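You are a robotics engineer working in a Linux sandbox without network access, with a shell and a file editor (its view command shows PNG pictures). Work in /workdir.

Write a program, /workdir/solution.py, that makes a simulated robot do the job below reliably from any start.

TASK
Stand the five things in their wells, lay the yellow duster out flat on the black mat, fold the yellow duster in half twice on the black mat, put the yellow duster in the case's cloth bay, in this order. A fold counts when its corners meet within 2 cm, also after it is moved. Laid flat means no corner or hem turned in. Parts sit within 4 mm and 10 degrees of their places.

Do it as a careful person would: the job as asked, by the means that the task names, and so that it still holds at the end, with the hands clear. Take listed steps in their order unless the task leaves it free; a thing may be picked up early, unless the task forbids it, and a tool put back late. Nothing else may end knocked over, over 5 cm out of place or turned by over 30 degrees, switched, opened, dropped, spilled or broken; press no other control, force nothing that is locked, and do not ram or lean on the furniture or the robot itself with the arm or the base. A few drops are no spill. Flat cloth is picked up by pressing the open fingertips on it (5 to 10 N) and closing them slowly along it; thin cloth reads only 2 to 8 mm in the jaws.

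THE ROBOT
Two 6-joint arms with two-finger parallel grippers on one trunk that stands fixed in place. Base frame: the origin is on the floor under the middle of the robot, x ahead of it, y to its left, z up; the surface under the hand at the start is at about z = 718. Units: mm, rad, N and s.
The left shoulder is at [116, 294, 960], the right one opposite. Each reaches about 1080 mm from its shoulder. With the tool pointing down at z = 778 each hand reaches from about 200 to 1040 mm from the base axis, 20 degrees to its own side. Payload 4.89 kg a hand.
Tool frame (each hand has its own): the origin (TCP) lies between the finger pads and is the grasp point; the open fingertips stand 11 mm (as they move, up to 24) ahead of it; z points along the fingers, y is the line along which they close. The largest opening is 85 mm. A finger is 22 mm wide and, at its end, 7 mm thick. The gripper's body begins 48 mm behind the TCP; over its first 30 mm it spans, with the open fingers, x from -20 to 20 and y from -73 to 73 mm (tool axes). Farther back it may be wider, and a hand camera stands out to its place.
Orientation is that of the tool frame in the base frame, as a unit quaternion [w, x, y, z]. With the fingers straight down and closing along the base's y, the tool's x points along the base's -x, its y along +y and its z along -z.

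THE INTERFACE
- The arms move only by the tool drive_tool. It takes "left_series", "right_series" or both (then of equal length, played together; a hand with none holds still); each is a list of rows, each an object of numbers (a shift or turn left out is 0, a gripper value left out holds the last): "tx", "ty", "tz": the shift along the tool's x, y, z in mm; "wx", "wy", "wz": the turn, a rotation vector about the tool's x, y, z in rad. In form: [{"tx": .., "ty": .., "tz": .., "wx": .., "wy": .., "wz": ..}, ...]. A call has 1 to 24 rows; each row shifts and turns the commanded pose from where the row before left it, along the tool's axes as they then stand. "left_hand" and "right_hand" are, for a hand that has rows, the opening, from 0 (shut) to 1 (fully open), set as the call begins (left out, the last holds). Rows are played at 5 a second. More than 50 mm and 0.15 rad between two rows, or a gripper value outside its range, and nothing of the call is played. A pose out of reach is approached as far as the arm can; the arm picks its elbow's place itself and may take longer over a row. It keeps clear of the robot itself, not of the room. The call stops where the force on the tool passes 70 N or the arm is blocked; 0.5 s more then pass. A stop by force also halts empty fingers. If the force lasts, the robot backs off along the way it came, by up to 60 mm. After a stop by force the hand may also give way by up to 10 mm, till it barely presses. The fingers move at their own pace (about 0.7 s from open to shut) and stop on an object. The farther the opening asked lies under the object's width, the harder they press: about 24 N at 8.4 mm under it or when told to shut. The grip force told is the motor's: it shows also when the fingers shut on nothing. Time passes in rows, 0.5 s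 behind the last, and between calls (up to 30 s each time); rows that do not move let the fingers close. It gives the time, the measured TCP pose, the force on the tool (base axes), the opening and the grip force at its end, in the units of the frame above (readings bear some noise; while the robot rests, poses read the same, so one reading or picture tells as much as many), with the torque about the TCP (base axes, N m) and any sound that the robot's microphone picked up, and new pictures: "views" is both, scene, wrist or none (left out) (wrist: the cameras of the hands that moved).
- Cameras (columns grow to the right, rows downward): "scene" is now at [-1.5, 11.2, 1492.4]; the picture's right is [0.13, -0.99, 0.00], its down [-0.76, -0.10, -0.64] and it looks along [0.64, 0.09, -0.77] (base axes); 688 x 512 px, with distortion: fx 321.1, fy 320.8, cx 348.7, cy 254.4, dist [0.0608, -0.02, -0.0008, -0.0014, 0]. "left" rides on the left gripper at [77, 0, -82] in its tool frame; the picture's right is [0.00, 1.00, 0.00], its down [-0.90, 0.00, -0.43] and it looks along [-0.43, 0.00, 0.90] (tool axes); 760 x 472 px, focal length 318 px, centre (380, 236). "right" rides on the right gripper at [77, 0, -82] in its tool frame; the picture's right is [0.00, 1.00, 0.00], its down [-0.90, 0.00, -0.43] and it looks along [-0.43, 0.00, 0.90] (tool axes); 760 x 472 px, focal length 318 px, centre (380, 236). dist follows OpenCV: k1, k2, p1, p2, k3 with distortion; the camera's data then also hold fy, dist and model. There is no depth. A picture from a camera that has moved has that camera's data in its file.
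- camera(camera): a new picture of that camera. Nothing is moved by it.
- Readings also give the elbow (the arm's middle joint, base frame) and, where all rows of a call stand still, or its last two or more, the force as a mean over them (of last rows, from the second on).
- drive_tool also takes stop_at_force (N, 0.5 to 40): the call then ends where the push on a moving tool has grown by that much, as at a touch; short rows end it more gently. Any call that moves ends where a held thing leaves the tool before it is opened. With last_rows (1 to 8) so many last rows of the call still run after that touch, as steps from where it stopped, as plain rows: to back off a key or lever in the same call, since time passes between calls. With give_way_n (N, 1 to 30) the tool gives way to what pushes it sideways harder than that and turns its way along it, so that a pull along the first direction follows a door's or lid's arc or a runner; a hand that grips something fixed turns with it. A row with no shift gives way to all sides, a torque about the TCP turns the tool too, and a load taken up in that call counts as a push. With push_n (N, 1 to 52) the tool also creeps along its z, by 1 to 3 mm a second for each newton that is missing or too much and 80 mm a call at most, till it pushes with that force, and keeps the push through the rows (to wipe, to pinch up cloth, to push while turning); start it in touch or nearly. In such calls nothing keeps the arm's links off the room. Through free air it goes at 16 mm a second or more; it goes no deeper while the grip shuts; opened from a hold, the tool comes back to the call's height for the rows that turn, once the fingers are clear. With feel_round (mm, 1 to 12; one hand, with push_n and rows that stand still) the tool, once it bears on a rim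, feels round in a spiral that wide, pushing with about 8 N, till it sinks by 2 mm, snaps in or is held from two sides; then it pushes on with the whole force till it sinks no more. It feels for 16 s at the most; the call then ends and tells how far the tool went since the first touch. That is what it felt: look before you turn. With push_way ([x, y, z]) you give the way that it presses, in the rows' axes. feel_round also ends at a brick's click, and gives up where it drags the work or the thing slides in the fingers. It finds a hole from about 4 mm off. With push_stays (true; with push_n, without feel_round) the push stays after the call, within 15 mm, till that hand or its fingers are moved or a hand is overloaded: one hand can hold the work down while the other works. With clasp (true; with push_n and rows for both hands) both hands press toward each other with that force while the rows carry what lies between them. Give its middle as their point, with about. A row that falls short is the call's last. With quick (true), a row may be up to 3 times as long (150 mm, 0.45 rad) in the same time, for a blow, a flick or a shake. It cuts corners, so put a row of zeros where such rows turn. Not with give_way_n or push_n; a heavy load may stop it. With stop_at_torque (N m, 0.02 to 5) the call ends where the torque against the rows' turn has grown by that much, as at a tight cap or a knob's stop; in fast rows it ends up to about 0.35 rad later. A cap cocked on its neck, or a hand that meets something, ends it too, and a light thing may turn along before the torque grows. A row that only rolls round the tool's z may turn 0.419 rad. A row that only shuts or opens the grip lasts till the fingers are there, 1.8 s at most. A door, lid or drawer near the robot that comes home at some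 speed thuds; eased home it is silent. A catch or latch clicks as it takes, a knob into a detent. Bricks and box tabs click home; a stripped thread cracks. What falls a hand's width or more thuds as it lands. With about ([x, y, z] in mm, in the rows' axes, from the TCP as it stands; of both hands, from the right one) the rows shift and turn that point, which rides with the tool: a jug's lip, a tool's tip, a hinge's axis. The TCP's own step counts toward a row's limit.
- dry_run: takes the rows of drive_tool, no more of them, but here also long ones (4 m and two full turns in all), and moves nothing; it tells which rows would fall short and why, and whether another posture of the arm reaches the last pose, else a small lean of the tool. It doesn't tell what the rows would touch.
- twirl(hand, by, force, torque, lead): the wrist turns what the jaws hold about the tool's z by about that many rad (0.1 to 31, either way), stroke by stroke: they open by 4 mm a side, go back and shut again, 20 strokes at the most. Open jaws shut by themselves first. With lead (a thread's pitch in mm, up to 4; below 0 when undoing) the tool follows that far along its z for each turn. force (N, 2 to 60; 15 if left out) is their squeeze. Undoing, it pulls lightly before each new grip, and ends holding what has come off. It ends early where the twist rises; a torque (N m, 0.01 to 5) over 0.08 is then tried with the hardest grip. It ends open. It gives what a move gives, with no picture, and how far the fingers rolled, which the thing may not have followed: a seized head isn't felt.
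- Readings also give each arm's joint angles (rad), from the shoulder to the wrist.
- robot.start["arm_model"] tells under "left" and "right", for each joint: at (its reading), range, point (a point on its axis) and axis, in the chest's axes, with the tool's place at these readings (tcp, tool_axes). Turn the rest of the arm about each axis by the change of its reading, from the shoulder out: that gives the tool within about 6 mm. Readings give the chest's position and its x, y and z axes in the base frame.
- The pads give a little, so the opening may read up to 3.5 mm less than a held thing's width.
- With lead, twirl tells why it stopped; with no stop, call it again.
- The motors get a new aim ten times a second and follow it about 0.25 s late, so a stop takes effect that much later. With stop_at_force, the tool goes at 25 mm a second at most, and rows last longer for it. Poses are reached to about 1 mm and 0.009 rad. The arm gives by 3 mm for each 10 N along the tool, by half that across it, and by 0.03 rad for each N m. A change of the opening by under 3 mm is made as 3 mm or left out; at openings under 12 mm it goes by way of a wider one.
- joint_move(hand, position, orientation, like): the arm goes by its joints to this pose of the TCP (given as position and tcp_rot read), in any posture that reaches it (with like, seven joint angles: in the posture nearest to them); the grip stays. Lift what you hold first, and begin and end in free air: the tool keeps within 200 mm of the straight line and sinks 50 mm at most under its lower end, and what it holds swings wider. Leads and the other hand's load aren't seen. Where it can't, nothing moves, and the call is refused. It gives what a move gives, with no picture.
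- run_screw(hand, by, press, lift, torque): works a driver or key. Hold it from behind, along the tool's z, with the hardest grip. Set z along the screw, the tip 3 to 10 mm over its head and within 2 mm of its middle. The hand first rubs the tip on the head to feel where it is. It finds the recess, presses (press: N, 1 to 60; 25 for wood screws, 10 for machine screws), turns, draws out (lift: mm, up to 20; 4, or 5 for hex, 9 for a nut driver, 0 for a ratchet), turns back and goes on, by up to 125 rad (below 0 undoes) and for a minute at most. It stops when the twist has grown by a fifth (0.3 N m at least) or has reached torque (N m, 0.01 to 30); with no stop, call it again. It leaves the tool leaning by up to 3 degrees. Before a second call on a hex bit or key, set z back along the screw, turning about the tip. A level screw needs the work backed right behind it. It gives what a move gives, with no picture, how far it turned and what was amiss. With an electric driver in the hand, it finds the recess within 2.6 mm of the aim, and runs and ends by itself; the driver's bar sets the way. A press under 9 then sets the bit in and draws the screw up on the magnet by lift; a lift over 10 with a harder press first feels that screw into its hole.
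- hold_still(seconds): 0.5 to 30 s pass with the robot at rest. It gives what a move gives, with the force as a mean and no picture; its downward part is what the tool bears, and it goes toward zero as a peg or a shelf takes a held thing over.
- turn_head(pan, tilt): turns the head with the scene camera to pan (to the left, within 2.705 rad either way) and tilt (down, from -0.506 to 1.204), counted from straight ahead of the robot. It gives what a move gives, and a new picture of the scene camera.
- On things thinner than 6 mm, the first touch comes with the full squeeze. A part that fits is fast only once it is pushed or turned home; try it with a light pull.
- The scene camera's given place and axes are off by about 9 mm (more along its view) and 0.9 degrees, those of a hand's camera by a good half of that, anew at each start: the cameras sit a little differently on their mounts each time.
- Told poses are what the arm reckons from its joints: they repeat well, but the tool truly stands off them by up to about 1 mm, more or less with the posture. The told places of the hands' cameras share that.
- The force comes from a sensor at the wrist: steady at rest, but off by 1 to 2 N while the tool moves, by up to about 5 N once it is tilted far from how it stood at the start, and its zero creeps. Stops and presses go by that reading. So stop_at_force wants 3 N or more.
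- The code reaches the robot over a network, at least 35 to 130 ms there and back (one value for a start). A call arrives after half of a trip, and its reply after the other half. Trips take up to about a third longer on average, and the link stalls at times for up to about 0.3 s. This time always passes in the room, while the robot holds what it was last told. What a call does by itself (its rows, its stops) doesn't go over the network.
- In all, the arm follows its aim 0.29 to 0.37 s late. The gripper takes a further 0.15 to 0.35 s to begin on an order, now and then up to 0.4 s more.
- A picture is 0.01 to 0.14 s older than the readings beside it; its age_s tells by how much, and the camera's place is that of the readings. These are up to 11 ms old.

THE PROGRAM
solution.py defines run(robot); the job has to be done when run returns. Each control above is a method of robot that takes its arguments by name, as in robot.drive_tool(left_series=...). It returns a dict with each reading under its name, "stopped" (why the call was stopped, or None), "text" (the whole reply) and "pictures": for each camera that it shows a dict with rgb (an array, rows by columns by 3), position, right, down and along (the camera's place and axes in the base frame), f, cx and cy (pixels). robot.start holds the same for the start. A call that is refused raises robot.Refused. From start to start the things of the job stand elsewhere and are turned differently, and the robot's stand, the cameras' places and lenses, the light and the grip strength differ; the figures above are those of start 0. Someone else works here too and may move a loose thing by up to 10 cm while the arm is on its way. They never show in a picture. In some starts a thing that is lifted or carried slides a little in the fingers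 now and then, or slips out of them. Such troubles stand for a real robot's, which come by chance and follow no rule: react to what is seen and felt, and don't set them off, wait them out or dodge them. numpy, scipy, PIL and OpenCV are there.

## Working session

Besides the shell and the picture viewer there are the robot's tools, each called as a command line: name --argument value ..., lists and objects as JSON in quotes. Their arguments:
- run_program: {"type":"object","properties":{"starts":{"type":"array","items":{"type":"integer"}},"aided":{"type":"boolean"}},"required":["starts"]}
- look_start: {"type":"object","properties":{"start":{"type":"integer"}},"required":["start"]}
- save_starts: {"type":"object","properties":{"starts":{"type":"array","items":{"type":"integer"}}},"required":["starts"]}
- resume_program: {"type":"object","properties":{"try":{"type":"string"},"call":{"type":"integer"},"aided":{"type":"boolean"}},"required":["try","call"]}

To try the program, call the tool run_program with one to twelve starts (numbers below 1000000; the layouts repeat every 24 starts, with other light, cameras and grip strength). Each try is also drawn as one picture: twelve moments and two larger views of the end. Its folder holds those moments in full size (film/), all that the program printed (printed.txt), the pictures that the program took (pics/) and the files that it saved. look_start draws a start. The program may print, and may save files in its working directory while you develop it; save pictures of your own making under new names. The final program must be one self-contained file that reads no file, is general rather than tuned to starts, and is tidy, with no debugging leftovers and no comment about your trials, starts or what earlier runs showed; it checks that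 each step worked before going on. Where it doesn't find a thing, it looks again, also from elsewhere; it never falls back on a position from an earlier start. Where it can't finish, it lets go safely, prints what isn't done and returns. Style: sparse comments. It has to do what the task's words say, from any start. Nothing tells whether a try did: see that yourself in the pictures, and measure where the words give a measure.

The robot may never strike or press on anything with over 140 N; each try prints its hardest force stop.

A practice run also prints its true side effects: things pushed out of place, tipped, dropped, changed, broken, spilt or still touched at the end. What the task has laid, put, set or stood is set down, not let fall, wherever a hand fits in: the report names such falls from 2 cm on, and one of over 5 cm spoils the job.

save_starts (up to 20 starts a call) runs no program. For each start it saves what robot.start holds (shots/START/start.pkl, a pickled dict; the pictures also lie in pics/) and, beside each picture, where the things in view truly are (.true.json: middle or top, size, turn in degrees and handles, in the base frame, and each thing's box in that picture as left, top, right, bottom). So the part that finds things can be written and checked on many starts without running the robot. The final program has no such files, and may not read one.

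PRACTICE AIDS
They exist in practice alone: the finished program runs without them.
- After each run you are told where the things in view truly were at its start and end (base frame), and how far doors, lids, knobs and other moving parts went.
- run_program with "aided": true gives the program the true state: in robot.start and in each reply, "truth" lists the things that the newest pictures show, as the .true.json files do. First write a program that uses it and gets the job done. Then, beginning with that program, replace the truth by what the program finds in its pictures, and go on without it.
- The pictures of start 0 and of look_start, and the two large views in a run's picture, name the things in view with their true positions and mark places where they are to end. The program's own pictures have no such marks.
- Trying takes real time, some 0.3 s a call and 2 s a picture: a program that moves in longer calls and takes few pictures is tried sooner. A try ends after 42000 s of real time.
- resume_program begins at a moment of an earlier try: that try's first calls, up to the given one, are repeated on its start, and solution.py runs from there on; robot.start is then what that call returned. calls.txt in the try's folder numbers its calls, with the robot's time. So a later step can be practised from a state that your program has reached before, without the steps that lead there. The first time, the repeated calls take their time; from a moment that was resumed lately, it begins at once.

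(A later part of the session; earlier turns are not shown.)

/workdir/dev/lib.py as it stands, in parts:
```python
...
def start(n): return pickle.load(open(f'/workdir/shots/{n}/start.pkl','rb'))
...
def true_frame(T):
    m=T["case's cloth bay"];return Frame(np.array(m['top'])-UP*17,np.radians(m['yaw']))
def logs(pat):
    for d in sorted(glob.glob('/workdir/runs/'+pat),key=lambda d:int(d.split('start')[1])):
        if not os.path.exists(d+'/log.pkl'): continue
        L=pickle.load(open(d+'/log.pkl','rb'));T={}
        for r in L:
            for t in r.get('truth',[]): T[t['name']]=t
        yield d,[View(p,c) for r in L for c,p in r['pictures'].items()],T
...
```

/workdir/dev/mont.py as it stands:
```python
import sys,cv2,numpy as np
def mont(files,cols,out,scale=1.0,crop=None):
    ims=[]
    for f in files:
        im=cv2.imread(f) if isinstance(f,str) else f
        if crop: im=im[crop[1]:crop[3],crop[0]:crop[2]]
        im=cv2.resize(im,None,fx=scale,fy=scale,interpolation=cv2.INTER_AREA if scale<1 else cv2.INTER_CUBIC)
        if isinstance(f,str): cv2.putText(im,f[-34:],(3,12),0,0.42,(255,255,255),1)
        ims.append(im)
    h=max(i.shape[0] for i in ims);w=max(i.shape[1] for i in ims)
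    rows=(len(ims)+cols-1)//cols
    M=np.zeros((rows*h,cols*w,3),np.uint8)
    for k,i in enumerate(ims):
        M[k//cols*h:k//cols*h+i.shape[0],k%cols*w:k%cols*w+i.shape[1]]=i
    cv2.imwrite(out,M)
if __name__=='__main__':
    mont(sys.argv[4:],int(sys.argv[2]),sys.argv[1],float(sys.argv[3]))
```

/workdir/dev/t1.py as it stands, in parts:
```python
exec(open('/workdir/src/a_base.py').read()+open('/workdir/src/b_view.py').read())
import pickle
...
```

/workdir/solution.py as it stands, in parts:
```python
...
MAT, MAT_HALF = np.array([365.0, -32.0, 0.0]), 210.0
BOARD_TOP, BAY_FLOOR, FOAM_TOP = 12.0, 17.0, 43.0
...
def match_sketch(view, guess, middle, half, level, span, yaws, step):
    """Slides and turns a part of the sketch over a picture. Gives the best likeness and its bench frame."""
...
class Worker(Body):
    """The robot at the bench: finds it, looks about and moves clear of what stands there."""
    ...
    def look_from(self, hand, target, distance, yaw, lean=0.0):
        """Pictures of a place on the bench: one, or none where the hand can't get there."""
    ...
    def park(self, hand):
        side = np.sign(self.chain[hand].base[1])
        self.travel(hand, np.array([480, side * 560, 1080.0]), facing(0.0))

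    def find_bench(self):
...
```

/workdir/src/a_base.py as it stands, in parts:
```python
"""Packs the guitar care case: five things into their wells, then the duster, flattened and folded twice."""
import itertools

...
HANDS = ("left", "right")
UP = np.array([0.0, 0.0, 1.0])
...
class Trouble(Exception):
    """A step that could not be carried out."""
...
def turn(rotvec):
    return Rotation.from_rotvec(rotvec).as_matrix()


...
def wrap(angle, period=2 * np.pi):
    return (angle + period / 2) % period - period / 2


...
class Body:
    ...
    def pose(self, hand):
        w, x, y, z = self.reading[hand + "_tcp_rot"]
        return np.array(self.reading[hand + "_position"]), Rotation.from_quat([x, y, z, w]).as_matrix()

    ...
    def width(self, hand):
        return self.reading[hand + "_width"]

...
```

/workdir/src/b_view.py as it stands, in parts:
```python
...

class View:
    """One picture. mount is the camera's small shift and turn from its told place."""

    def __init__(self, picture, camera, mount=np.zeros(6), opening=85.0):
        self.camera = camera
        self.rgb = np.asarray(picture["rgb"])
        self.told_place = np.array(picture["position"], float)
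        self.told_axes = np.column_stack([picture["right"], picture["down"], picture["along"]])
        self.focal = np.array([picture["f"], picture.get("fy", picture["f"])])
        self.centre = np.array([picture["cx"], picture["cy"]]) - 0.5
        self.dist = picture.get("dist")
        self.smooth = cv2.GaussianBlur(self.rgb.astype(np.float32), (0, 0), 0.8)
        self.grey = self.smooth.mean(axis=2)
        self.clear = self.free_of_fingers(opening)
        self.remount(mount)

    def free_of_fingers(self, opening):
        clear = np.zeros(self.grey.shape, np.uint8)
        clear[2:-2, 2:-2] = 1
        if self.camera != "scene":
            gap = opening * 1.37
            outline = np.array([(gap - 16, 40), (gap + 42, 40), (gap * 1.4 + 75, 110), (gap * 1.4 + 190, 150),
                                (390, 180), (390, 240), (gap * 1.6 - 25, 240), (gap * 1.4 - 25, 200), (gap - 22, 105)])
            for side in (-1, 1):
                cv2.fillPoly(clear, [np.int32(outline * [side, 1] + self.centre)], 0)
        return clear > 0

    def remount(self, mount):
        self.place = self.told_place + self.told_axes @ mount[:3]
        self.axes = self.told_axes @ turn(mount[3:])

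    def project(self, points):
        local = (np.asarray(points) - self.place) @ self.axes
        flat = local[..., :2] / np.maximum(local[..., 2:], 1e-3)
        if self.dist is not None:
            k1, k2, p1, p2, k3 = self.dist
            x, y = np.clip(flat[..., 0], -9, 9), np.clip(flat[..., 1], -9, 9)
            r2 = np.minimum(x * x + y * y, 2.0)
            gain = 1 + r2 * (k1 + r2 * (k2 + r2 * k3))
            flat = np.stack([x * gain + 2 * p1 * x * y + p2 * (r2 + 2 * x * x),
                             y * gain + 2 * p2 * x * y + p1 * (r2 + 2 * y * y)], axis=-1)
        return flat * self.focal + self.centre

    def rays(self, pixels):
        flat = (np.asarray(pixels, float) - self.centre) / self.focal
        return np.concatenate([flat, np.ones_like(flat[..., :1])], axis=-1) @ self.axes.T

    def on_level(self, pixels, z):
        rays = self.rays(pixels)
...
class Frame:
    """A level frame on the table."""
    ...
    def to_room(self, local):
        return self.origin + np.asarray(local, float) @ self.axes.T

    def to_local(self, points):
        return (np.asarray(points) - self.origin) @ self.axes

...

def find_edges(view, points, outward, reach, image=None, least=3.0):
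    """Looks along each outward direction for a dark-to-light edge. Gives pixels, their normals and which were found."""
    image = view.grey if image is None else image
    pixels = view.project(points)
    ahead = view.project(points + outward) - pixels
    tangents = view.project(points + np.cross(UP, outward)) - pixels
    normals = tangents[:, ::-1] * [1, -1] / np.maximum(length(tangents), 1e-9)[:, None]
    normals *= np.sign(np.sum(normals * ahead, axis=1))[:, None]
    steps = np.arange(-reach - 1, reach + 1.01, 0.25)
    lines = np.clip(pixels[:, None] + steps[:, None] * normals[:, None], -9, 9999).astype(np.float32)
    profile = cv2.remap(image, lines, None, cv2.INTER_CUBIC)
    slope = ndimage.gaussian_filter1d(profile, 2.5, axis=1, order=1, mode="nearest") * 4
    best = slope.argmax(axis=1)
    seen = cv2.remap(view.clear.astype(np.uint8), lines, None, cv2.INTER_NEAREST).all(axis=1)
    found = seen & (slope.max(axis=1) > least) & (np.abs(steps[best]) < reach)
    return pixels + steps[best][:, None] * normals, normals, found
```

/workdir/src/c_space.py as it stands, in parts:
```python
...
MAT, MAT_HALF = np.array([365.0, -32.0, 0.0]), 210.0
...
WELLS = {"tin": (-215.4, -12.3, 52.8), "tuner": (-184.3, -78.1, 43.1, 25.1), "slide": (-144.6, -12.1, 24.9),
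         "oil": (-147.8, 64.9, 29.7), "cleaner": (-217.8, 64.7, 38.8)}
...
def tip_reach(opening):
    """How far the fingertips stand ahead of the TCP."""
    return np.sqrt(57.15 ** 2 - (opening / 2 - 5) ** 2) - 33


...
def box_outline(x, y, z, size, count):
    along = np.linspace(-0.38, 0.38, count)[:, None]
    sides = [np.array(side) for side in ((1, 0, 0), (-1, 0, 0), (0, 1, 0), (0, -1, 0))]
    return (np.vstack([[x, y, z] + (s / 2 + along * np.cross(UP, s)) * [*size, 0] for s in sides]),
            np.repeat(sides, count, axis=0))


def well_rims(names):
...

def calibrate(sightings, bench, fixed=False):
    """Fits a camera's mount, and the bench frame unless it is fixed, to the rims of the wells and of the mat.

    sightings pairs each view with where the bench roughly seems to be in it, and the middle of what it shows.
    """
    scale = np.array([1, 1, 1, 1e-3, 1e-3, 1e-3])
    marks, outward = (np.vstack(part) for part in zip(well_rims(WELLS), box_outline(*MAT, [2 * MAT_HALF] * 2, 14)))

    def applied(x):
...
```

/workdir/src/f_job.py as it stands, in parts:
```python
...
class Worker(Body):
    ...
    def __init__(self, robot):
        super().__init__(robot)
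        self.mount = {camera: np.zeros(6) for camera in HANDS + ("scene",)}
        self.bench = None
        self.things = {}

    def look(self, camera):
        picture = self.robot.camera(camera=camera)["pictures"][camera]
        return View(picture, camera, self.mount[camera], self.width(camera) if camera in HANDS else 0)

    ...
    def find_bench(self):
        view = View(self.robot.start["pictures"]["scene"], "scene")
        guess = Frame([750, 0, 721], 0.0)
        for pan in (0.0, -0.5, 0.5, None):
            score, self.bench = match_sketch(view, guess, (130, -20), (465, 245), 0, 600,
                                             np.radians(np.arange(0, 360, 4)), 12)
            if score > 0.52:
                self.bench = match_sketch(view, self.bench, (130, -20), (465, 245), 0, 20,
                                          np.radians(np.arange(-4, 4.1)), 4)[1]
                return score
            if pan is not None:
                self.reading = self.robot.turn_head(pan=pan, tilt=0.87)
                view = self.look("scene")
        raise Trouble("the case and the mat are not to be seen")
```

View /workdir/dev/m1.png

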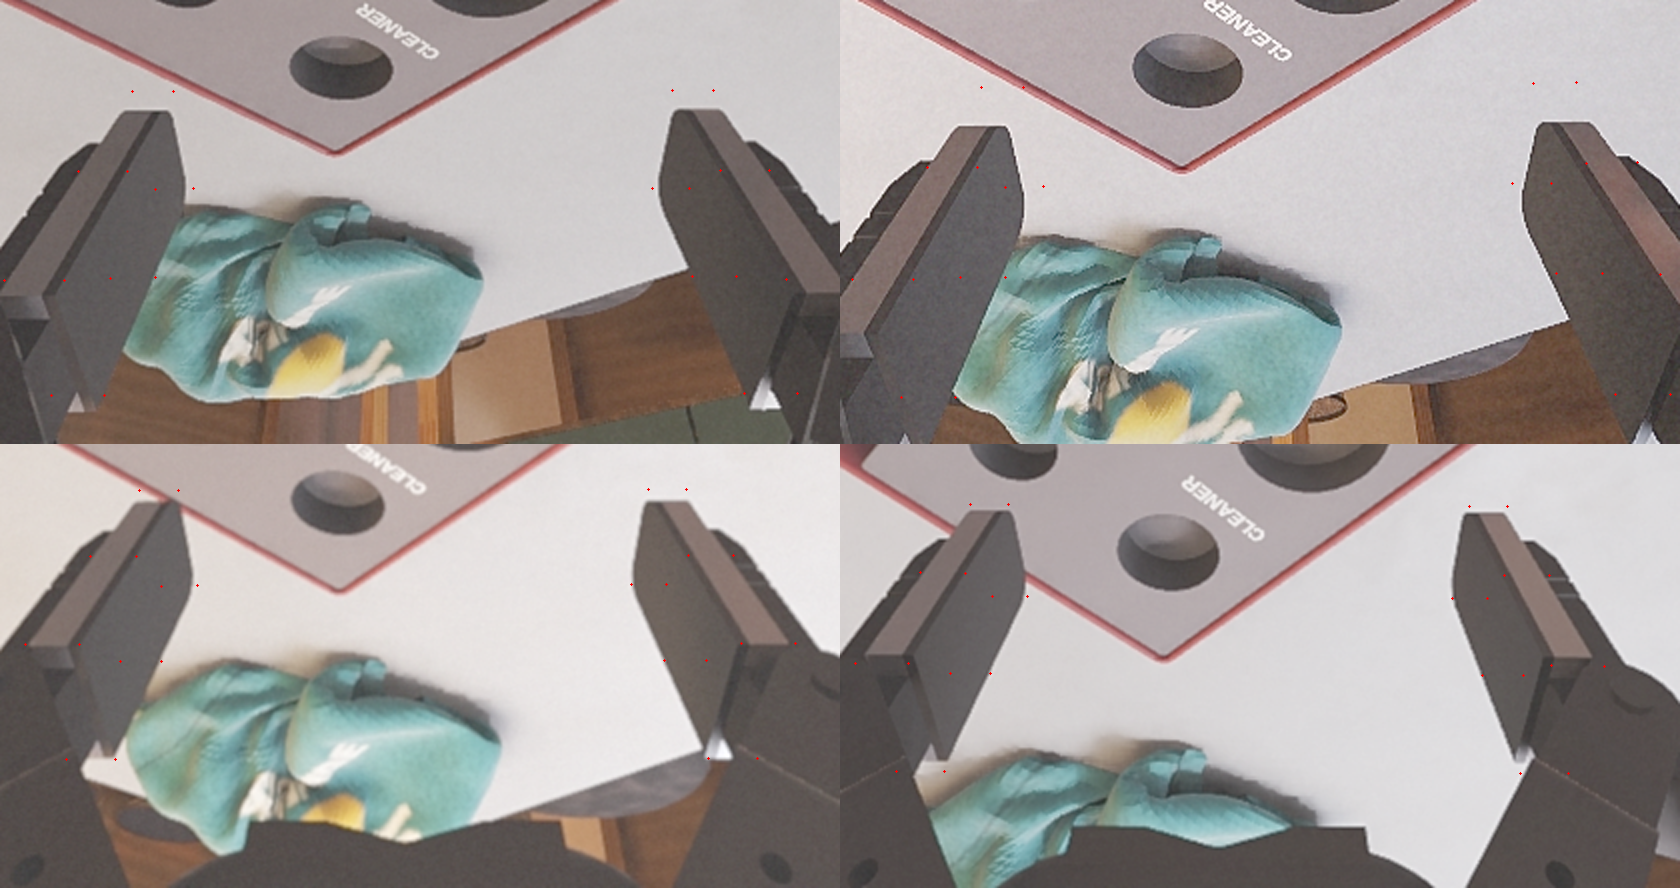

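```bash
cd /workdir && cat > dev/t3.py <<'EOF'
exec(open('/workdir/dev/lib.py').read())
np.set_printoptions(precision=4)
L=pickle.load(open('runs/004_start0/log.pkl','rb'))
for r,b in L:
    for h,c in r['pictures'].items():
        if h=='scene': continue
        w,x,y,z=b[h+'_tcp_rot'];Rm=Rotation.from_quat([x,y,z,w]).as_matrix()
        print(h,(c['position']-b[h+'_position'])@Rm,c['along']@Rm,c['along'],c.get('age_s'))
print(c.keys(),b[h+'_tcp_rot'])
EOF
python3 dev/t3.py
```

```text
right [ 77.295    0.281  -81.7928] [-0.4313 -0.0005  0.9022] [ 0.355  -0.2469 -0.9017] 0.049
right [ 76.7891  -0.1167 -81.7095] [-0.4304 -0.0018  0.9027] [ 0.3539 -0.243  -0.9032] 0.02
right [ 77.0505   0.0074 -81.656 ] [-0.4321  0.0001  0.9018] [ 0.3581 -0.243  -0.9015] 0.028
left [ 77.5678   0.5753 -81.3046] [-0.4322 -0.0006  0.9018] [ 0.2554 -0.9133 -0.3174] 0.039
right [ 77.339    0.0771 -81.9588] [-0.4315  0.0001  0.9021] [ 0.3498 -0.2437 -0.9046] 0.027
left [ 77.649    0.5463 -81.1898] [-0.4324  0.0011  0.9017] [ 0.2553 -0.9133 -0.3175] 0.028
left [ 77.6396   0.5748 -81.235 ] [-0.432  -0.0007  0.9018] [ 0.2553 -0.9132 -0.3175] 0.046
left [ 77.5724   0.548  -81.1659] [-0.432  -0.0007  0.9018] [ 0.2553 -0.9132 -0.3175] 0.031
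left [ 77.5486   0.5041 -81.3223] [-0.4311  0.0003  0.9022] [ 0.2553 -0.9132 -0.3174] 0.053
left [ 77.4816   0.4774 -81.2531] [-0.431   0.0003  0.9023] [ 0.2553 -0.9132 -0.3175] 0.031
right [ 77.1848   0.285  -81.9968] [-0.4307 -0.0016  0.9025] [ 0.1476  0.0003 -0.989 ] 0.043
dict_keys(['position', 'right', 'down', 'along', 'f', 'cx', 'cy', 'age_s', 'rgb']) [-0.148, 0.0, 0.989, 0.001]
```

```bash
cd /workdir && cat > src/x_exp8.py <<'EOF'
import pickle,time
class Rec:
    def __init__(s,r): s.r=r;s.log=[r.start]
    def __getattr__(s,k): return getattr(s.r,k)
    def camera(s,**k):
        r=s.r.camera(**k);s.log.append({**s.w.reading,**r});return r
def run(robot):
    t=time.time();robot=Rec(robot)
    w=robot.w=Worker(robot);w.find_bench()
    for a in ((MAT,430,np.pi),(MAT,400,np.pi/2)): w.look_from('right',*a)
    w.park('right')
    v,=w.look_from('left',(-60,-150,30),400,np.pi/2)
    s,w.bench=match_sketch(v,w.bench,(-70,0),(215,140),FOAM_TOP,70,np.radians(np.arange(-5,5.1)),3)
    for a in (((-150,-140,30),300,0.7,0.15),((-185,-5,43),200,np.pi/2+0.8),((0,-160,30),310,np.pi/2+.8,.15),(MAT,430,np.pi/2)):
        w.look_from('left',*a)
    print(time.strftime('%X'))
    pickle.dump(robot.log,open('log.pkl','wb'))
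EOF
cat src/[a-w]_*.py src/x_exp8.py > solution.py; rm -rf runs/018*
```

```text
(no output)
```

run_program --starts '[1,2,3,5,10,11,14,16,19,21,22,23]' --aided true

```text
start 1: the program ran to its end; ended at 32 s after 22 calls; force stops 0; side effects: none; picture: runs/019_start1/film.png
truly, at the start (base frame, mm): brass slide middle [921.0, 581.0, 752.0], turned 139.0 degrees; fret paste tin middle [671.0, 387.0, 749.0], turned -62.0 degrees; pocket tuner middle [992.0, 571.0, 757.0], turned -122.0 degrees; gloss cleaner bottle middle [768.0, 341.0, 777.0], turned -168.0 degrees; string oil bottle middle [937.0, 476.0, 768.0], turned 126.0 degrees; yellow duster middle [596.0, 69.0, 739.0], its own corners [[538.0, 1.0, 723.0], [576.0, 108.0, 725.0], [702.0, 145.0, 723.0], [600.0, -1.0, 723.0]], 30% lying open; black mat top [602.0, 47.0, 722.0], turned 39.0 degrees; case's cloth bay top [908.0, 249.0, 739.0], turned -141.0 degrees; coiled lead middle [841.0, -261.0, 1282.0], turned -141.0 degrees; coiled lead middle [833.0, -395.0, 1132.0], turned -51.0 degrees
truly, at the end (base frame, mm): brass slide middle [921.0, 581.0, 752.0], turned 139.0 degrees; fret paste tin middle [671.0, 387.0, 749.0], turned -62.0 degrees; pocket tuner middle [992.0, 571.0, 757.0], turned -122.0 degrees; gloss cleaner bottle middle [768.0, 341.0, 777.0], turned -168.0 degrees; string oil bottle middle [937.0, 476.0, 768.0], turned 126.0 degrees; yellow duster middle [596.0, 69.0, 739.0], its own corners [[538.0, 1.0, 723.0], [576.0, 108.0, 725.0], [702.0, 145.0, 723.0], [600.0, -1.0, 723.0]], 30% lying open; black mat top [602.0, 47.0, 722.0], turned 39.0 degrees; case's cloth bay top [908.0, 249.0, 739.0], turned -141.0 degrees; coiled lead middle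 [833.0, -395.0, 1132.0], turned -51.0 degrees
00:34:46

start 2: the program ran to its end; ended at 37 s after 22 calls; force stops 0; side effects: none; picture: runs/019_start2/film.png
truly, at the start (base frame, mm): brass slide middle [949.0, 495.0, 759.0], turned -7.0 degrees; fret paste tin middle [803.0, 415.0, 745.0], turned 176.0 degrees; pocket tuner middle [753.0, 314.0, 752.0], turned 135.0 degrees; gloss cleaner bottle middle [906.0, 399.0, 772.0], turned 31.0 degrees; string oil bottle middle [697.0, 288.0, 763.0], turned 66.0 degrees; yellow duster middle [620.0, -84.0, 737.0], its own corners [[546.0, -145.0, 718.0], [625.0, -89.0, 720.0], [736.0, -47.0, 718.0], [612.0, -183.0, 718.0]], 30% lying open; black mat top [598.0, -58.0, 717.0], turned 41.0 degrees; case's cloth bay top [894.0, 159.0, 734.0], turned -139.0 degrees; coiled lead middle [852.0, -488.0, 1127.0], turned -49.0 degrees; coiled lead middle [853.0, -354.0, 1277.0], turned -139.0 degrees
truly, at the end (base frame, mm): brass slide middle [949.0, 495.0, 759.0], turned -7.0 degrees; fret paste tin middle [803.0, 415.0, 745.0], turned 176.0 degrees; pocket tuner middle [753.0, 314.0, 752.0], turned 135.0 degrees; gloss cleaner bottle middle [906.0, 399.0, 772.0], turned 31.0 degrees; string oil bottle middle [697.0, 288.0, 763.0], turned 66.0 degrees; yellow duster middle [620.0, -84.0, 737.0], its own corners [[546.0, -145.0, 718.0], [625.0, -89.0, 720.0], [736.0, -47.0, 718.0], [612.0, -183.0, 718.0]], 30% lying open; black mat top [598.0, -58.0, 717.0], turned 41.0 degrees; case's cloth bay top [894.0, 159.0, 734.0], turned -139.0 degrees; coiled lead middle [852.0, -488.0, 1127.0], turned -49.0 degrees
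truly, parts that move: cassette winder crank turns from 0 (shut) to 360 (open) degrees: -0 at the start, -0 to -0 on the way, -0 at the end
00:34:50

start 3: the program ran to its end; ended at 33 s after 22 calls; force stops 0; side effects: none; picture: runs/019_start3/film.png
truly, at the start (base frame, mm): brass slide middle [689.0, 355.0, 770.0], turned -118.0 degrees; fret paste tin middle [970.0, 596.0, 760.0], turned -28.0 degrees; pocket tuner middle [846.0, 573.0, 751.0], turned 56.0 degrees; gloss cleaner bottle middle [758.0, 390.0, 783.0], turned 141.0 degrees; string oil bottle middle [879.0, 515.0, 774.0], turned 148.0 degrees; yellow duster middle [682.0, 50.0, 745.0], its own corners [[615.0, 13.0, 729.0], [692.0, 54.0, 730.0], [806.0, 79.0, 729.0], [676.0, -57.0, 729.0]], 32% lying open; black mat top [655.0, 33.0, 728.0], turned 47.0 degrees; case's cloth bay top [926.0, 280.0, 745.0], turned -133.0 degrees
truly, at the end (base frame, mm): brass slide middle [689.0, 355.0, 770.0], turned -118.0 degrees; fret paste tin middle [970.0, 596.0, 760.0], turned -28.0 degrees; pocket tuner middle [846.0, 573.0, 751.0], turned 56.0 degrees; gloss cleaner bottle middle [758.0, 390.0, 783.0], turned 141.0 degrees; string oil bottle middle [879.0, 515.0, 774.0], turned 148.0 degrees; yellow duster middle [682.0, 50.0, 745.0], its own corners [[615.0, 13.0, 729.0], [692.0, 54.0, 730.0], [806.0, 79.0, 729.0], [676.0, -57.0, 729.0]], 32% lying open; black mat top [655.0, 33.0, 728.0], turned 47.0 degrees; case's cloth bay top [926.0, 280.0, 745.0], turned -133.0 degrees
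truly, parts that move: cassette winder crank turns from 0 (shut) to 360 (open) degrees: -0 at the start, -0 to -0 on the way, -0 at the end
00:34:46

start 5: the program ran to its end; ended at 31 s after 22 calls; force stops 0; side effects: none; picture: runs/019_start5/film.png
truly, at the start (base frame, mm): brass slide middle [828.0, 479.0, 746.0], turned 26.0 degrees; fret paste tin middle [807.0, 389.0, 748.0], turned 176.0 degrees; pocket tuner middle [641.0, 182.0, 751.0], turned -132.0 degrees; gloss cleaner bottle middle [675.0, 233.0, 770.0], turned -123.0 degrees; string oil bottle middle [623.0, 127.0, 762.0], turned -153.0 degrees; yellow duster middle [626.0, -118.0, 735.0], its own corners [[565.0, -161.0, 717.0], [635.0, -106.0, 717.0], [752.0, -70.0, 717.0], [596.0, -171.0, 728.0]], 27% lying open; black mat top [556.0, -129.0, 716.0], turned 47.0 degrees; case's cloth bay top [831.0, 114.0, 733.0], turned -133.0 degrees; coiled lead middle [848.0, -534.0, 1126.0], turned -43.0 degrees; care case job board middle [836.0, 204.0, 722.0], turned -133.0 degrees
truly, at the end (base frame, mm): brass slide middle [828.0, 479.0, 746.0], turned 26.0 degrees; fret paste tin middle [807.0, 389.0, 748.0], turned 176.0 degrees; pocket tuner middle [641.0, 182.0, 751.0], turned -132.0 degrees; gloss cleaner bottle middle [675.0, 233.0, 770.0], turned -123.0 degrees; string oil bottle middle [623.0, 127.0, 762.0], turned -153.0 degrees; yellow duster middle [626.0, -118.0, 735.0], its own corners [[565.0, -161.0, 717.0], [635.0, -106.0, 717.0], [752.0, -70.0, 717.0], [596.0, -171.0, 728.0]], 27% lying open; black mat top [556.0, -129.0, 716.0], turned 47.0 degrees; case's cloth bay top [831.0, 114.0, 733.0], turned -133.0 degrees; coiled lead middle [848.0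, -534.0, 1126.0], turned -43.0 degrees; coiled lead middle [837.0, -401.0, 1276.0], turned -133.0 degrees
truly, parts that move: cassette winder crank turns from 0 (shut) to 360 (open) degrees: -0 at the start, -0 to -0 on the way, -0 at the end
00:34:46

start 10: the program ran to its end; ended at 33 s after 22 calls; force stops 0; side effects: none; picture: runs/019_start10/film.png
truly, at the start (base frame, mm): brass slide middle [834.0, 573.0, 736.0], turned 44.0 degrees; fret paste tin middle [882.0, 501.0, 756.0], turned 38.0 degrees; pocket tuner middle [697.0, 338.0, 759.0], turned 93.0 degrees; gloss cleaner bottle middle [796.0, 436.0, 779.0], turned 2.0 degrees; string oil bottle middle [789.0, 506.0, 758.0], turned 136.0 degrees; yellow duster middle [594.0, -8.0, 740.0], its own corners [[532.0, -71.0, 725.0], [583.0, 14.0, 725.0], [712.0, 58.0, 725.0], [588.0, -93.0, 725.0]], 28% lying open; black mat top [599.0, 9.0, 724.0], turned 44.0 degrees; case's cloth bay top [883.0, 241.0, 741.0], turned -136.0 degrees; coiled lead middle [868.0, -273.0, 1284.0], turned -136.0 degrees; coiled lead middle [874.0, -407.0, 1134.0], turned -46.0 degrees
truly, at the end (base frame, mm): brass slide middle [834.0, 573.0, 736.0], turned 44.0 degrees; fret paste tin middle [882.0, 501.0, 756.0], turned 38.0 degrees; pocket tuner middle [697.0, 338.0, 759.0], turned 93.0 degrees; gloss cleaner bottle middle [796.0, 436.0, 779.0], turned 2.0 degrees; string oil bottle middle [789.0, 506.0, 758.0], turned 136.0 degrees; yellow duster middle [594.0, -8.0, 740.0], its own corners [[532.0, -71.0, 725.0], [583.0, 14.0, 725.0], [712.0, 58.0, 725.0], [588.0, -93.0, 725.0]], 28% lying open; black mat top [599.0, 9.0, 724.0], turned 44.0 degrees; case's cloth bay top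 [883.0, 241.0, 741.0], turned -136.0 degrees; coiled lead middle [874.0, -407.0, 1134.0], turned -46.0 degrees
00:35:19

start 11: the program ran to its end; ended at 33 s after 22 calls; force stops 0; side effects: none; picture: runs/019_start11/film.png
truly, at the start (base frame, mm): brass slide middle [801.0, 341.0, 743.0], turned 139.0 degrees; fret paste tin middle [794.0, 245.0, 745.0], turned -162.0 degrees; pocket tuner middle [627.0, 123.0, 748.0], turned -37.0 degrees; gloss cleaner bottle middle [745.0, 301.0, 755.0], turned -143.0 degrees; string oil bottle middle [866.0, 424.0, 739.0], turned 9.0 degrees; yellow duster middle [637.0, -133.0, 729.0], its own corners [[562.0, -153.0, 713.0], [644.0, -126.0, 719.0], [787.0, -113.0, 713.0], [596.0, -231.0, 713.0]], 32% lying open; black mat top [572.0, -159.0, 713.0], turned 42.0 degrees; case's cloth bay top [865.0, 61.0, 730.0], turned -138.0 degrees; care case job board middle [878.0, 151.0, 719.0], turned -138.0 degrees; coiled lead middle [830.0, -452.0, 1273.0], turned -138.0 degrees
truly, at the end (base frame, mm): brass slide middle [801.0, 341.0, 743.0], turned 139.0 degrees; fret paste tin middle [794.0, 245.0, 745.0], turned -162.0 degrees; pocket tuner middle [627.0, 123.0, 748.0], turned -37.0 degrees; gloss cleaner bottle middle [745.0, 301.0, 755.0], turned -143.0 degrees; string oil bottle middle [866.0, 424.0, 739.0], turned 9.0 degrees; yellow duster middle [637.0, -133.0, 729.0], its own corners [[562.0, -153.0, 713.0], [644.0, -126.0, 719.0], [787.0, -113.0, 713.0], [596.0, -231.0, 713.0]], 32% lying open; black mat top [572.0, -159.0, 713.0], turned 42.0 degrees; case's cloth bay top [865.0, 61.0, 730.0], turned -138.0 degrees; coiled lead middle [830.0, -586.0, 1123.0], turned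 -48.0 degrees; coiled lead middle [830.0, -452.0, 1273.0], turned -138.0 degrees
truly, parts that move: cassette winder crank turns from 0 (shut) to 360 (open) degrees: -0 at the start, -0 to -0 on the way, -0 at the end
00:34:48

start 14: the program ran to its end; ended at 34 s after 22 calls; force stops 0; side effects: none; picture: runs/019_start14/film.png
truly, at the start (base frame, mm): brass slide middle [685.0, 492.0, 757.0], turned 50.0 degrees; fret paste tin middle [902.0, 676.0, 754.0], turned -24.0 degrees; pocket tuner middle [708.0, 426.0, 762.0], turned -50.0 degrees; gloss cleaner bottle middle [602.0, 275.0, 746.0], turned -42.0 degrees; string oil bottle middle [596.0, 395.0, 761.0], turned -109.0 degrees; yellow duster middle [556.0, 22.0, 745.0], its own corners [[504.0, -52.0, 728.0], [566.0, -3.0, 740.0], [670.0, 103.0, 728.0], [574.0, -70.0, 728.0]], 30% lying open; black mat top [593.0, 56.0, 727.0], turned 48.0 degrees; case's cloth bay top [862.0, 305.0, 744.0], turned -132.0 degrees; coiled lead middle [894.0, -343.0, 1137.0], turned -42.0 degrees; coiled lead middle [880.0, -209.0, 1287.0], turned -132.0 degrees
truly, at the end (base frame, mm): brass slide middle [685.0, 492.0, 757.0], turned 50.0 degrees; fret paste tin middle [902.0, 676.0, 754.0], turned -24.0 degrees; pocket tuner middle [708.0, 426.0, 762.0], turned -50.0 degrees; gloss cleaner bottle middle [602.0, 275.0, 746.0], turned -42.0 degrees; string oil bottle middle [596.0, 395.0, 761.0], turned -109.0 degrees; yellow duster middle [556.0, 22.0, 745.0], its own corners [[504.0, -52.0, 728.0], [566.0, -3.0, 740.0], [670.0, 103.0, 728.0], [574.0, -70.0, 728.0]], 30% lying open; black mat top [593.0, 56.0, 727.0], turned 48.0 degrees; case's cloth bay top [862.0,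 305.0, 744.0], turned -132.0 degrees
truly, parts that move: cassette winder crank turns from 0 (shut) to 360 (open) degrees: -0 at the start, -0 to -0 on the way, -0 at the end
00:34:45

start 16: the program ran to its end; ended at 31 s after 22 calls; force stops 0; side effects: none; picture: runs/019_start16/film.png
truly, at the start (base frame, mm): brass slide middle [789.0, 414.0, 750.0], turned -124.0 degrees; fret paste tin middle [735.0, 351.0, 745.0], turned -43.0 degrees; pocket tuner middle [912.0, 479.0, 743.0], turned 135.0 degrees; gloss cleaner bottle middle [708.0, 253.0, 774.0], turned -57.0 degrees; string oil bottle middle [719.0, 167.0, 766.0], turned 33.0 degrees; yellow duster middle [589.0, -147.0, 737.0], its own corners [[527.0, -193.0, 721.0], [599.0, -130.0, 721.0], [705.0, -99.0, 721.0], [565.0, -218.0, 722.0]], 28% lying open; black mat top [605.0, -132.0, 720.0], turned 48.0 degrees; case's cloth bay top [875.0, 115.0, 737.0], turned -132.0 degrees
truly, at the end (base frame, mm): brass slide middle [789.0, 414.0, 750.0], turned -124.0 degrees; fret paste tin middle [735.0, 351.0, 745.0], turned -43.0 degrees; pocket tuner middle [912.0, 479.0, 743.0], turned 135.0 degrees; gloss cleaner bottle middle [708.0, 253.0, 774.0], turned -57.0 degrees; string oil bottle middle [719.0, 167.0, 766.0], turned 33.0 degrees; yellow duster middle [589.0, -147.0, 737.0], its own corners [[527.0, -193.0, 721.0], [599.0, -130.0, 721.0], [705.0, -99.0, 721.0], [565.0, -218.0, 722.0]], 28% lying open; black mat top [605.0, -132.0, 720.0], turned 48.0 degrees; case's cloth bay top [875.0, 115.0, 737.0], turned -132.0 degrees; coiled lead middle [903.0, -532.0, 1130.0], turned -42.0 degrees
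truly, parts that move: cassette winder crank turns from 0 (shut) to 360 (open) degrees: -0 at the start, -0 to -0 on the way, -0 at the end
00:35:20

start 19: the program ran to its end; ended at 31 s after 22 calls; force stops 0; side effects: none; picture: runs/019_start19/film.png
truly, at the start (base frame, mm): brass slide middle [828.0, 182.0, 759.0], turned -76.0 degrees; fret paste tin middle [875.0, 287.0, 749.0], turned -55.0 degrees; pocket tuner middle [709.0, 140.0, 752.0], turned 137.0 degrees; gloss cleaner bottle middle [1013.0, 349.0, 760.0], turned -85.0 degrees; string oil bottle middle [697.0, 60.0, 763.0], turned 64.0 degrees; yellow duster middle [600.0, -179.0, 733.0], its own corners [[518.0, -243.0, 718.0], [579.0, -145.0, 718.0], [731.0, -124.0, 718.0], [604.0, -278.0, 718.0]], 32% lying open; black mat top [574.0, -197.0, 717.0], turned 39.0 degrees; case's cloth bay top [879.0, 7.0, 734.0], turned -141.0 degrees; care case job board middle [897.0, 96.0, 723.0], turned -141.0 degrees
truly, at the end (base frame, mm): brass slide middle [828.0, 182.0, 759.0], turned -76.0 degrees; fret paste tin middle [875.0, 287.0, 749.0], turned -55.0 degrees; pocket tuner middle [709.0, 140.0, 752.0], turned 137.0 degrees; gloss cleaner bottle middle [1013.0, 349.0, 760.0], turned -85.0 degrees; string oil bottle middle [697.0, 60.0, 763.0], turned 64.0 degrees; yellow duster middle [600.0, -179.0, 733.0], its own corners [[518.0, -243.0, 718.0], [579.0, -145.0, 718.0], [731.0, -124.0, 718.0], [604.0, -278.0, 718.0]], 32% lying open; black mat top [574.0, -197.0, 717.0], turned 39.0 degrees; case's cloth bay top [879.0, 7.0, 734.0], turned -141.0 degrees; coiled lead middle [808.0, -638.0, 1127.0], turned -51.0 degrees; coiled lead middle [815.0,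 -504.0, 1277.0], turned -141.0 degrees
00:35:20

start 21: the program ran to its end; ended at 34 s after 22 calls; force stops 0; side effects: none; picture: runs/019_start21/film.png
truly, at the start (base frame, mm): brass slide middle [898.0, 610.0, 763.0], turned -149.0 degrees; fret paste tin middle [603.0, 427.0, 748.0], turned -18.0 degrees; pocket tuner middle [954.0, 676.0, 742.0], turned 29.0 degrees; gloss cleaner bottle middle [793.0, 587.0, 776.0], turned -112.0 degrees; string oil bottle middle [742.0, 537.0, 767.0], turned 43.0 degrees; yellow duster middle [609.0, 66.0, 737.0], its own corners [[575.0, -16.0, 722.0], [602.0, 87.0, 722.0], [706.0, 147.0, 722.0], [647.0, -24.0, 722.0]], 30% lying open; black mat top [605.0, 84.0, 721.0], turned 50.0 degrees; case's cloth bay top [864.0, 343.0, 738.0], turned -130.0 degrees
truly, at the end (base frame, mm): brass slide middle [898.0, 610.0, 763.0], turned -149.0 degrees; fret paste tin middle [603.0, 427.0, 748.0], turned -18.0 degrees; pocket tuner middle [954.0, 676.0, 742.0], turned 29.0 degrees; gloss cleaner bottle middle [793.0, 587.0, 776.0], turned -112.0 degrees; string oil bottle middle [742.0, 537.0, 767.0], turned 43.0 degrees; yellow duster middle [609.0, 66.0, 737.0], its own corners [[575.0, -16.0, 722.0], [602.0, 87.0, 722.0], [706.0, 147.0, 722.0], [647.0, -24.0, 722.0]], 30% lying open; black mat top [605.0, 84.0, 721.0], turned 50.0 degrees; case's cloth bay top [864.0, 343.0, 738.0], turned -130.0 degrees
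truly, parts that move: cassette winder crank turns from 0 (shut) to 360 (open) degrees: -0 at the start, -0 to -0 on the way, -0 at the end
00:35:23

start 22: the program ran to its end; ended at 35 s after 22 calls; force stops 0; side effects: none; picture: runs/019_start22/film.png
truly, at the start (base frame, mm): brass slide middle [817.0, 674.0, 752.0], turned 73.0 degrees; fret paste tin middle [695.0, 428.0, 754.0], turned 113.0 degrees; pocket tuner middle [922.0, 660.0, 757.0], turned 13.0 degrees; gloss cleaner bottle middle [778.0, 503.0, 777.0], turned 126.0 degrees; string oil bottle middle [822.0, 705.0, 736.0], turned 55.0 degrees; yellow duster middle [580.0, 124.0, 741.0], its own corners [[522.0, 68.0, 723.0], [581.0, 135.0, 725.0], [696.0, 190.0, 723.0], [562.0, 54.0, 723.0]], 29% lying open; black mat top [595.0, 128.0, 722.0], turned 45.0 degrees; case's cloth bay top [876.0, 363.0, 739.0], turned -135.0 degrees; coiled lead middle [874.0, -285.0, 1132.0], turned -45.0 degrees; coiled lead middle [867.0, -151.0, 1282.0], turned -135.0 degrees
truly, at the end (base frame, mm): brass slide middle [817.0, 674.0, 752.0], turned 73.0 degrees; fret paste tin middle [695.0, 428.0, 754.0], turned 113.0 degrees; pocket tuner middle [922.0, 660.0, 757.0], turned 13.0 degrees; gloss cleaner bottle middle [778.0, 503.0, 777.0], turned 126.0 degrees; string oil bottle middle [822.0, 705.0, 736.0], turned 55.0 degrees; yellow duster middle [580.0, 124.0, 741.0], its own corners [[522.0, 68.0, 723.0], [581.0, 135.0, 725.0], [696.0, 190.0, 723.0], [562.0, 54.0, 723.0]], 29% lying open; black mat top [595.0, 128.0, 722.0], turned 45.0 degrees; case's cloth bay top [876.0, 363.0, 739.0], turned -135.0 degrees
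00:35:22

start 23: the program ran to its end; ended at 34 s after 22 calls; force stops 0; side effects: none; picture: runs/019_start23/film.png
truly, at the start (base frame, mm): fret paste tin middle [773.0, 630.0, 748.0], turned -133.0 degrees; pocket tuner middle [662.0, 612.0, 746.0], turned -35.0 degrees; gloss cleaner bottle middle [748.0, 551.0, 771.0], turned 166.0 degrees; string oil bottle middle [618.0, 515.0, 762.0], turned 108.0 degrees; yellow duster middle [649.0, 183.0, 734.0], its own corners [[601.0, 102.0, 717.0], [660.0, 188.0, 719.0], [744.0, 272.0, 717.0], [647.0, 107.0, 721.0]], 28% lying open; black mat top [592.0, 158.0, 716.0], turned 51.0 degrees; case's cloth bay top [847.0, 421.0, 733.0], turned -129.0 degrees
truly, at the end (base frame, mm): brass slide middle [865.0, 809.0, 746.0], turned -103.0 degrees; fret paste tin middle [773.0, 630.0, 748.0], turned -133.0 degrees; pocket tuner middle [662.0, 612.0, 746.0], turned -35.0 degrees; gloss cleaner bottle middle [748.0, 551.0, 771.0], turned 166.0 degrees; string oil bottle middle [618.0, 515.0, 762.0], turned 108.0 degrees; yellow duster middle [649.0, 183.0, 734.0], its own corners [[601.0, 102.0, 717.0], [660.0, 188.0, 719.0], [744.0, 272.0, 717.0], [647.0, 107.0, 721.0]], 28% lying open; black mat top [592.0, 158.0, 716.0], turned 51.0 degrees; case's cloth bay top [847.0, 421.0, 733.0], turned -129.0 degrees
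00:35:22
```

```bash
cd /workdir
python3 - <<'EOF'
s=open('src/b_view.py').read()
a=s.index('class View');b=s.index('    def project')
s=s[:a]+'''class View:
    """One picture. mount is the camera's small shift and turn from its told place; tool is its hand's pose."""

    def __init__(self, picture, mount=np.zeros(6), tool=None, opening=85.0):
        self.rgb = np.asarray(picture["rgb"])
        self.told_place = np.array(picture["position"], float)
        self.told_axes = np.column_stack([picture["right"], picture["down"], picture["along"]])
        self.focal = np.array([picture["f"], picture.get("fy", picture["f"])])
        self.centre = np.array([picture["cx"], picture["cy"]]) - 0.5
        self.dist = picture.get("dist")
        self.tool, self.opening = tool, opening
        self.smooth = cv2.GaussianBlur(self.rgb.astype(np.float32), (0, 0), 0.8)
        self.grey = self.smooth.mean(axis=2)
        self.remount(mount)

    def remount(self, mount):
        self.place = self.told_place + self.told_axes @ mount[:3]
        self.axes = self.told_axes @ turn(mount[3:])
        self.__dict__.pop("clear", None)

    @functools.cached_property
    def clear(self):
        """The part of the picture that the hand doesn't hide."""
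        clear = np.pad(np.ones(np.array(self.grey.shape) - 4, bool), 2)
        half, tip = self.opening / 2, tip_reach(self.opening)
        sections = [(12, half - 0.5, half + 8.5, tip + 0.5), (12, half - 0.5, half + 14, tip - 8),
                    (12, half - 0.5, half + 18, tip - 36), (20, half - 1, half + 34, tip - 50), (20, 0, 75, -75)]
        for (first, second), side in itertools.product(zip(sections, sections[1:]), (-1, 1) if self.tool else ()):
            corners = [(x, side * y, z) for w, *ys, z in (first, second) for x in (-w, w) for y in ys]
            clear &= ~self.shadow(self.tool[0] + corners @ self.tool[1].T)
        if self.tool:
            clear[int(self.project(self.tool[0] + self.tool[1] @ [38, 0, -61])[1]):] = False
        return clear

    def shadow(self, points):
        """The part of the picture that a convex body with these corners covers."""
        mask = np.zeros(self.grey.shape, np.uint8)
        cv2.fillConvexPoly(mask, cv2.convexHull(np.int32(np.clip(self.project(points), -3e3, 3e3).round())), 1)
        return mask > 0

'''+s[b:]
s=s.replace('''def find_edges(view, points, outward, reach, image=None, least=3.0):''','''def find_edges(view, points, outward, along, reach, image=None, least=3.0):''')
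s=s.replace("view.project(points + np.cross(UP, outward))","view.project(points + along)")
open('src/b_view.py','w').write(s)
s=open('src/a_base.py').read()
s=s.replace("import itertools","import functools\nimport itertools")
open('src/a_base.py','w').write(s)
s=open('src/f_job.py').read()
s=s.replace('''        return View(picture, camera, self.mount[camera], self.width(camera) if camera in HANDS else 0)''','''        if camera == "scene":
            return View(picture)
        return View(picture, self.mount[camera], self.pose(camera), self.width(camera))''').replace('''View(self.robot.start["pictures"]["scene"], "scene")''','''View(self.robot.start["pictures"]["scene"])''').replace('''{camera: np.zeros(6) for camera in HANDS + ("scene",)}''','''{hand: np.zeros(6) for hand in HANDS}''')
open('src/f_job.py','w').write(s)
s=open('src/c_space.py').read()
a=s.index('def calibrate')
s=s[:a]+'''def finger_edges(view):
    """Points, outward directions and tangents of the outline of the open finger pads."""
    edges = [((FT[0], y, FT[1]), (0, 0, 1), (0, 1, 0)) for y in np.linspace(44.5, 48, 6)]
    edges += [((-11, FT[2], z), (0, -1, 0), (0, 0, 1)) for z in np.linspace(-14, 5, 6)]
    edges += [((11, FT[3], z), (0, 1, 0), (0, 0, 1)) for z in np.linspace(3, 7, 4)]
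    points, outward, along = np.vstack([edges, np.multiply(edges, [1, -1, 1])]).transpose(1, 0, 2) @ view.tool[1].T
    return points + view.tool[0], outward, along


FT = [11, 9, 42.5, 50]


def calibrate(sightings, bench, fixed=False):
    """Fits a camera's mount, and the bench frame unless it is fixed, to the edges of wells, mat and fingers.

    sightings pairs each view with where the bench roughly seems to be in it, and the middle of what it shows.
    """
    scale = np.array([1, 1, 1, 1e-3, 1e-3, 1e-3])
    marks, outward = (np.vstack(part) for part in zip(well_rims(WELLS), box_outline(*MAT, [2 * MAT_HALF] * 2, 14)))
    views = [view for view, _, _ in sightings]

    def applied(x):
        for view in views:
            view.remount(x[:6] * scale)
        return bench if fixed else Frame(bench.origin + x[6:9], bench.yaw + x[9] * 1e-3)

    def rough_errors(x):
        frame = applied(x)
        return np.concatenate([(view.project(frame.to_room(points)) - pixels).ravel()
                               for view, points, pixels in rough] + [x * ([1] * 3 + [0.3] * 3 + [0.01] * 4)])

    def edge_errors(x):
        points = applied(x).to_room(marks)
        return np.concatenate([np.sum((view.project(points if own is None else own) - pixels) * normals, axis=1)[found]
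                               for view, own, pixels, normals, found in edges] + [x / 20])

    x = np.zeros(10)
    applied(x)
    rough = [(view, points, view.project(seeming.to_room(points))) for view, seeming, middle in sightings
             for points in [box_outline(*middle, (200, 200), 2)[0]]]
    x = optimize.least_squares(rough_errors, x, loss="soft_l1", f_scale=2).x
    for reach, finger_reach in ((6, 24), (4, 8), (2, 2)):
        frame = applied(x)
        sides = outward @ frame.axes.T
        edges = [(view, None, *find_edges(view, frame.to_room(marks), sides, np.cross(UP, sides), reach, view.clear))
                 for view in views]
        edges += [(view, pads[0], *find_edges(view, *pads, finger_reach, view.grey >= 0, np.minimum(view.grey, 120), 8))
                  for view in views for pads in [finger_edges(view)]]
        fit = optimize.least_squares(edge_errors, x, loss="soft_l1" if reach > 4 else "cauchy", f_scale=reach / 4)
        x = fit.x
    if np.sum(np.abs(fit.fun) < 1) < 30 * len(views):
        raise Trouble("the pictures of the bench don't agree")
    return x[:6] * scale, applied(x)
'''
open('src/c_space.py','w').write(s)
s=open('src/b_view.py').read()
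s=s.replace("reach, image=None, least=3.0","reach, usable, image=None, least=3.0").replace("cv2.remap(view.clear.astype","cv2.remap(usable.astype")
open('src/b_view.py','w').write(s)
s=open('dev/lib.py').read()
s=s[:s.index('def logs')]+'''
def tool_of(r,h):
    w,x,y,z=r[h+'_tcp_rot'];return np.array(r[h+'_position']),Rotation.from_quat([x,y,z,w]).as_matrix()
def logs(pat,cal=False):
    for d in sorted(glob.glob('/workdir/runs/'+pat),key=lambda d:int(d.split('start')[1])):
        if not os.path.exists(d+'/log.pkl'): continue
        L=pickle.load(open(d+'/log.pkl','rb'));T={}
        for r in L:
            for t in r.get('truth',[]): T[t['name']]=t
        V=[View(p,np.zeros(6),tool_of(r,c),r[c+'_width']) for r in L[1:] for c,p in r['pictures'].items()]
        if not cal: yield d,V,T;continue
        m,m2,o,y=pickle.load(open(d+'/cal.pkl','rb'))
        for i,v in enumerate(V): v.remount(m2 if i<2 else m)
        yield d,V,T,Frame(o,y)
def survey(V,n):
    class R: pass
    r=R();r.start=start(n);w=Worker(r);w.find_bench();F=w.bench
    L=V[2:];Rr=V[:2]
    s,F=match_sketch(L[0],F,(-70,0),(215,140),FOAM_TOP,70,np.radians(np.arange(-5,5.1)),3);S=[(L[0],F,(-70,0,FOAM_TOP))];sc=[s]
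    for v in L[1:4]:
        s,f=match_sketch(v,F,(-170,0),(110,135),FOAM_TOP,40,np.radians(np.arange(-3,3.1)),2);sc.append(s);S.append((v,f,(-170,0,FOAM_TOP)))
    def mm(v):
        s,f=match_sketch(v,F,MAT[:2],(235,235),0,40,np.radians(np.arange(-3,3.1)),3);sc.append(s);return (v,f,MAT)
    S.append(mm(L[4]))
    m,F=calibrate(S,F)
    m2,_=calibrate([mm(v) for v in Rr],F,True)
    return m,m2,F,np.array(sc)
'''
open('dev/lib.py','w').write(s)
EOF
cat > dev/t5.py <<'EOF'
exec(open('/workdir/dev/lib.py').read())
k=np.array([1,1,1,57.3,57.3,57.3]);E=[];RR=[];MM=[]
for d,V,T in logs(sys.argv[1]):
    t=time.time();n=int(d.split('start')[1]);m,m2,F,sc=survey(V,n);G=true_frame(T)
    pickle.dump((m,m2,F.origin,F.yaw),open(d+'/cal.pkl','wb'))
    print(n,sc,(m*k).round(1),(m2*k).round(1),G.to_local(F.origin).round(1),np.degrees(wrap(F.yaw-G.yaw)).round(1));E.append(G.to_local(F.origin));MM.append(F.to_local(T['black mat']['top']))
    for v in V:
        P=finger_edges(v);px,nn,f=find_edges(v,*P,2,v.grey>=0,np.minimum(v.grey,120),8);RR.append(np.where(f,((v.project(P[0])-px)*nn).sum(1),np.nan))
print(np.mean(E,0),np.std(E,0),np.mean(MM,0));print(np.nanmedian(RR,0),np.nanstd(RR,0))
EOF
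python3 dev/t5.py '019*'
```

```text
1 [0.72 0.66 0.55 0.85 0.75 0.76 0.66] [-1.  -1.5  5.3 -0.1  0.3  0. ] [-0.1  1.5  8.3 -0.3  0.2 -0.1] [-0.5 -1.2 -1.1] -0.5
2 [0.65 0.63 0.5  0.75 0.8  0.69 0.63] [-3.3  1.2  2.1 -0.   0.3  0.3] [-5.6 -0.4 13.  -0.  -0.   0. ] [ 0.2  0.2 -2.3] 0.4
3 [0.65 0.61 0.5  0.82 0.77 0.64 0.62] [ -1.3   6.  -15.4   0.3   0.1  -0.4] [-2.4  2.7 -6.  -0.7 -0.2 -0.2] [-0.3  0.5  3.5] 0.4
5 [0.65 0.53 0.36 0.69 0.65 0.65 0.68] [ -2.1  -1.3 -11.7  -0.1   0.4  -0.5] [-0.5 -1.4  8.5  0.1  0.3 -0.3] [ 0.3  0.  -0.1] -0.4
10 [0.73 0.66 0.52 0.82 0.7  0.8  0.75] [-1.2 -2.7 10.8 -0.1 -0.4  0.4] [ 1.1 -0.1  7.1 -0.1  0.4 -0.1] [-0.2 -0.9 -1.1] 0.3
11 [0.65 0.51 0.36 0.68 0.65 0.67 0.73] [ 0.9  5.7 -2.  -0.   0.   0.1] [ 1.4 -5.6 -6.9 -0.3 -0.   0.4] [-1.4  0.1 -2.7] 0.0
14 [0.67 0.53 0.48 0.71 0.74 0.73 0.7 ] [ 3.4  2.1 -5.6 -0.7  0.1 -0.3] [ 0.4 -3.9 -5.8  0.2  0.   0.3] [-0.4 -0.1 -2.4] -0.0
16 [0.7  0.58 0.4  0.79 0.78 0.8  0.8 ] [-0.6  4.7 -0.6 -0.1  0.4  0.2] [-3.7  2.   4.9  0.1  0.2 -0.1] [-0.3 -0.1 -2.2] -0.4
19 [0.73 0.68 0.58 0.85 0.74 0.71 0.71] [-2.8 -6.4  9.2 -0.3 -0.   0. ] [ 1.9  1.4  2.  -0.3  0.1  0.2] [ 0.1  0.3 -0.9] -0.2
21 [0.72 0.67 0.51 0.81 0.73 0.73 0.68] [-1.3 -2.9  8.8  0.1  0.1  0.3] [-0.7 -1.8 -5.9 -0.1 -1.   0.4] [-1.2 -1.2 -0. ] 0.3
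22 [0.67 0.68 0.49 0.85 0.82 0.78 0.73] [-3.   2.1  1.6  0.4 -0.3 -0.2] [ 1.6  3.1  8.6  0.2 -0.2 -0.3] [-0.3  0.5 -2. ] -0.0
23 [0.67 0.6  0.41 0.75 0.67 0.66 0.62] [ 0.  -0.9 -0.3 -0.3  0.1 -0. ] [ 3.3 -2.6 10.2  0.2  0.4 -0. ] [-0.4 -0.6 -1.6] 0.1
[-0.37 -0.21 -1.09] [0.48 0.58 1.61] [365.46 -32.57   1.09]
[ 0.25  0.25  0.25  0.    0.    0.    0.25  0.25  0.25  0.25  0.25  0.5   0.25  0.25  0.    0.    0.25  0.    0.    0.    0.   -0.25  0.25  0.5   0.25  0.25  0.    0.25
  0.75  0.75  0.88  0.75] [0.66 0.71 0.57 0.56 0.55 0.62 0.69 0.66 0.59 0.75 0.74 0.69 0.66 0.53 0.77 0.81 0.69 0.64 0.52 0.47 0.58 0.59 0.72 0.63 0.62 0.58 0.68 0.64 1.01 1.   1.03 0.94]
```

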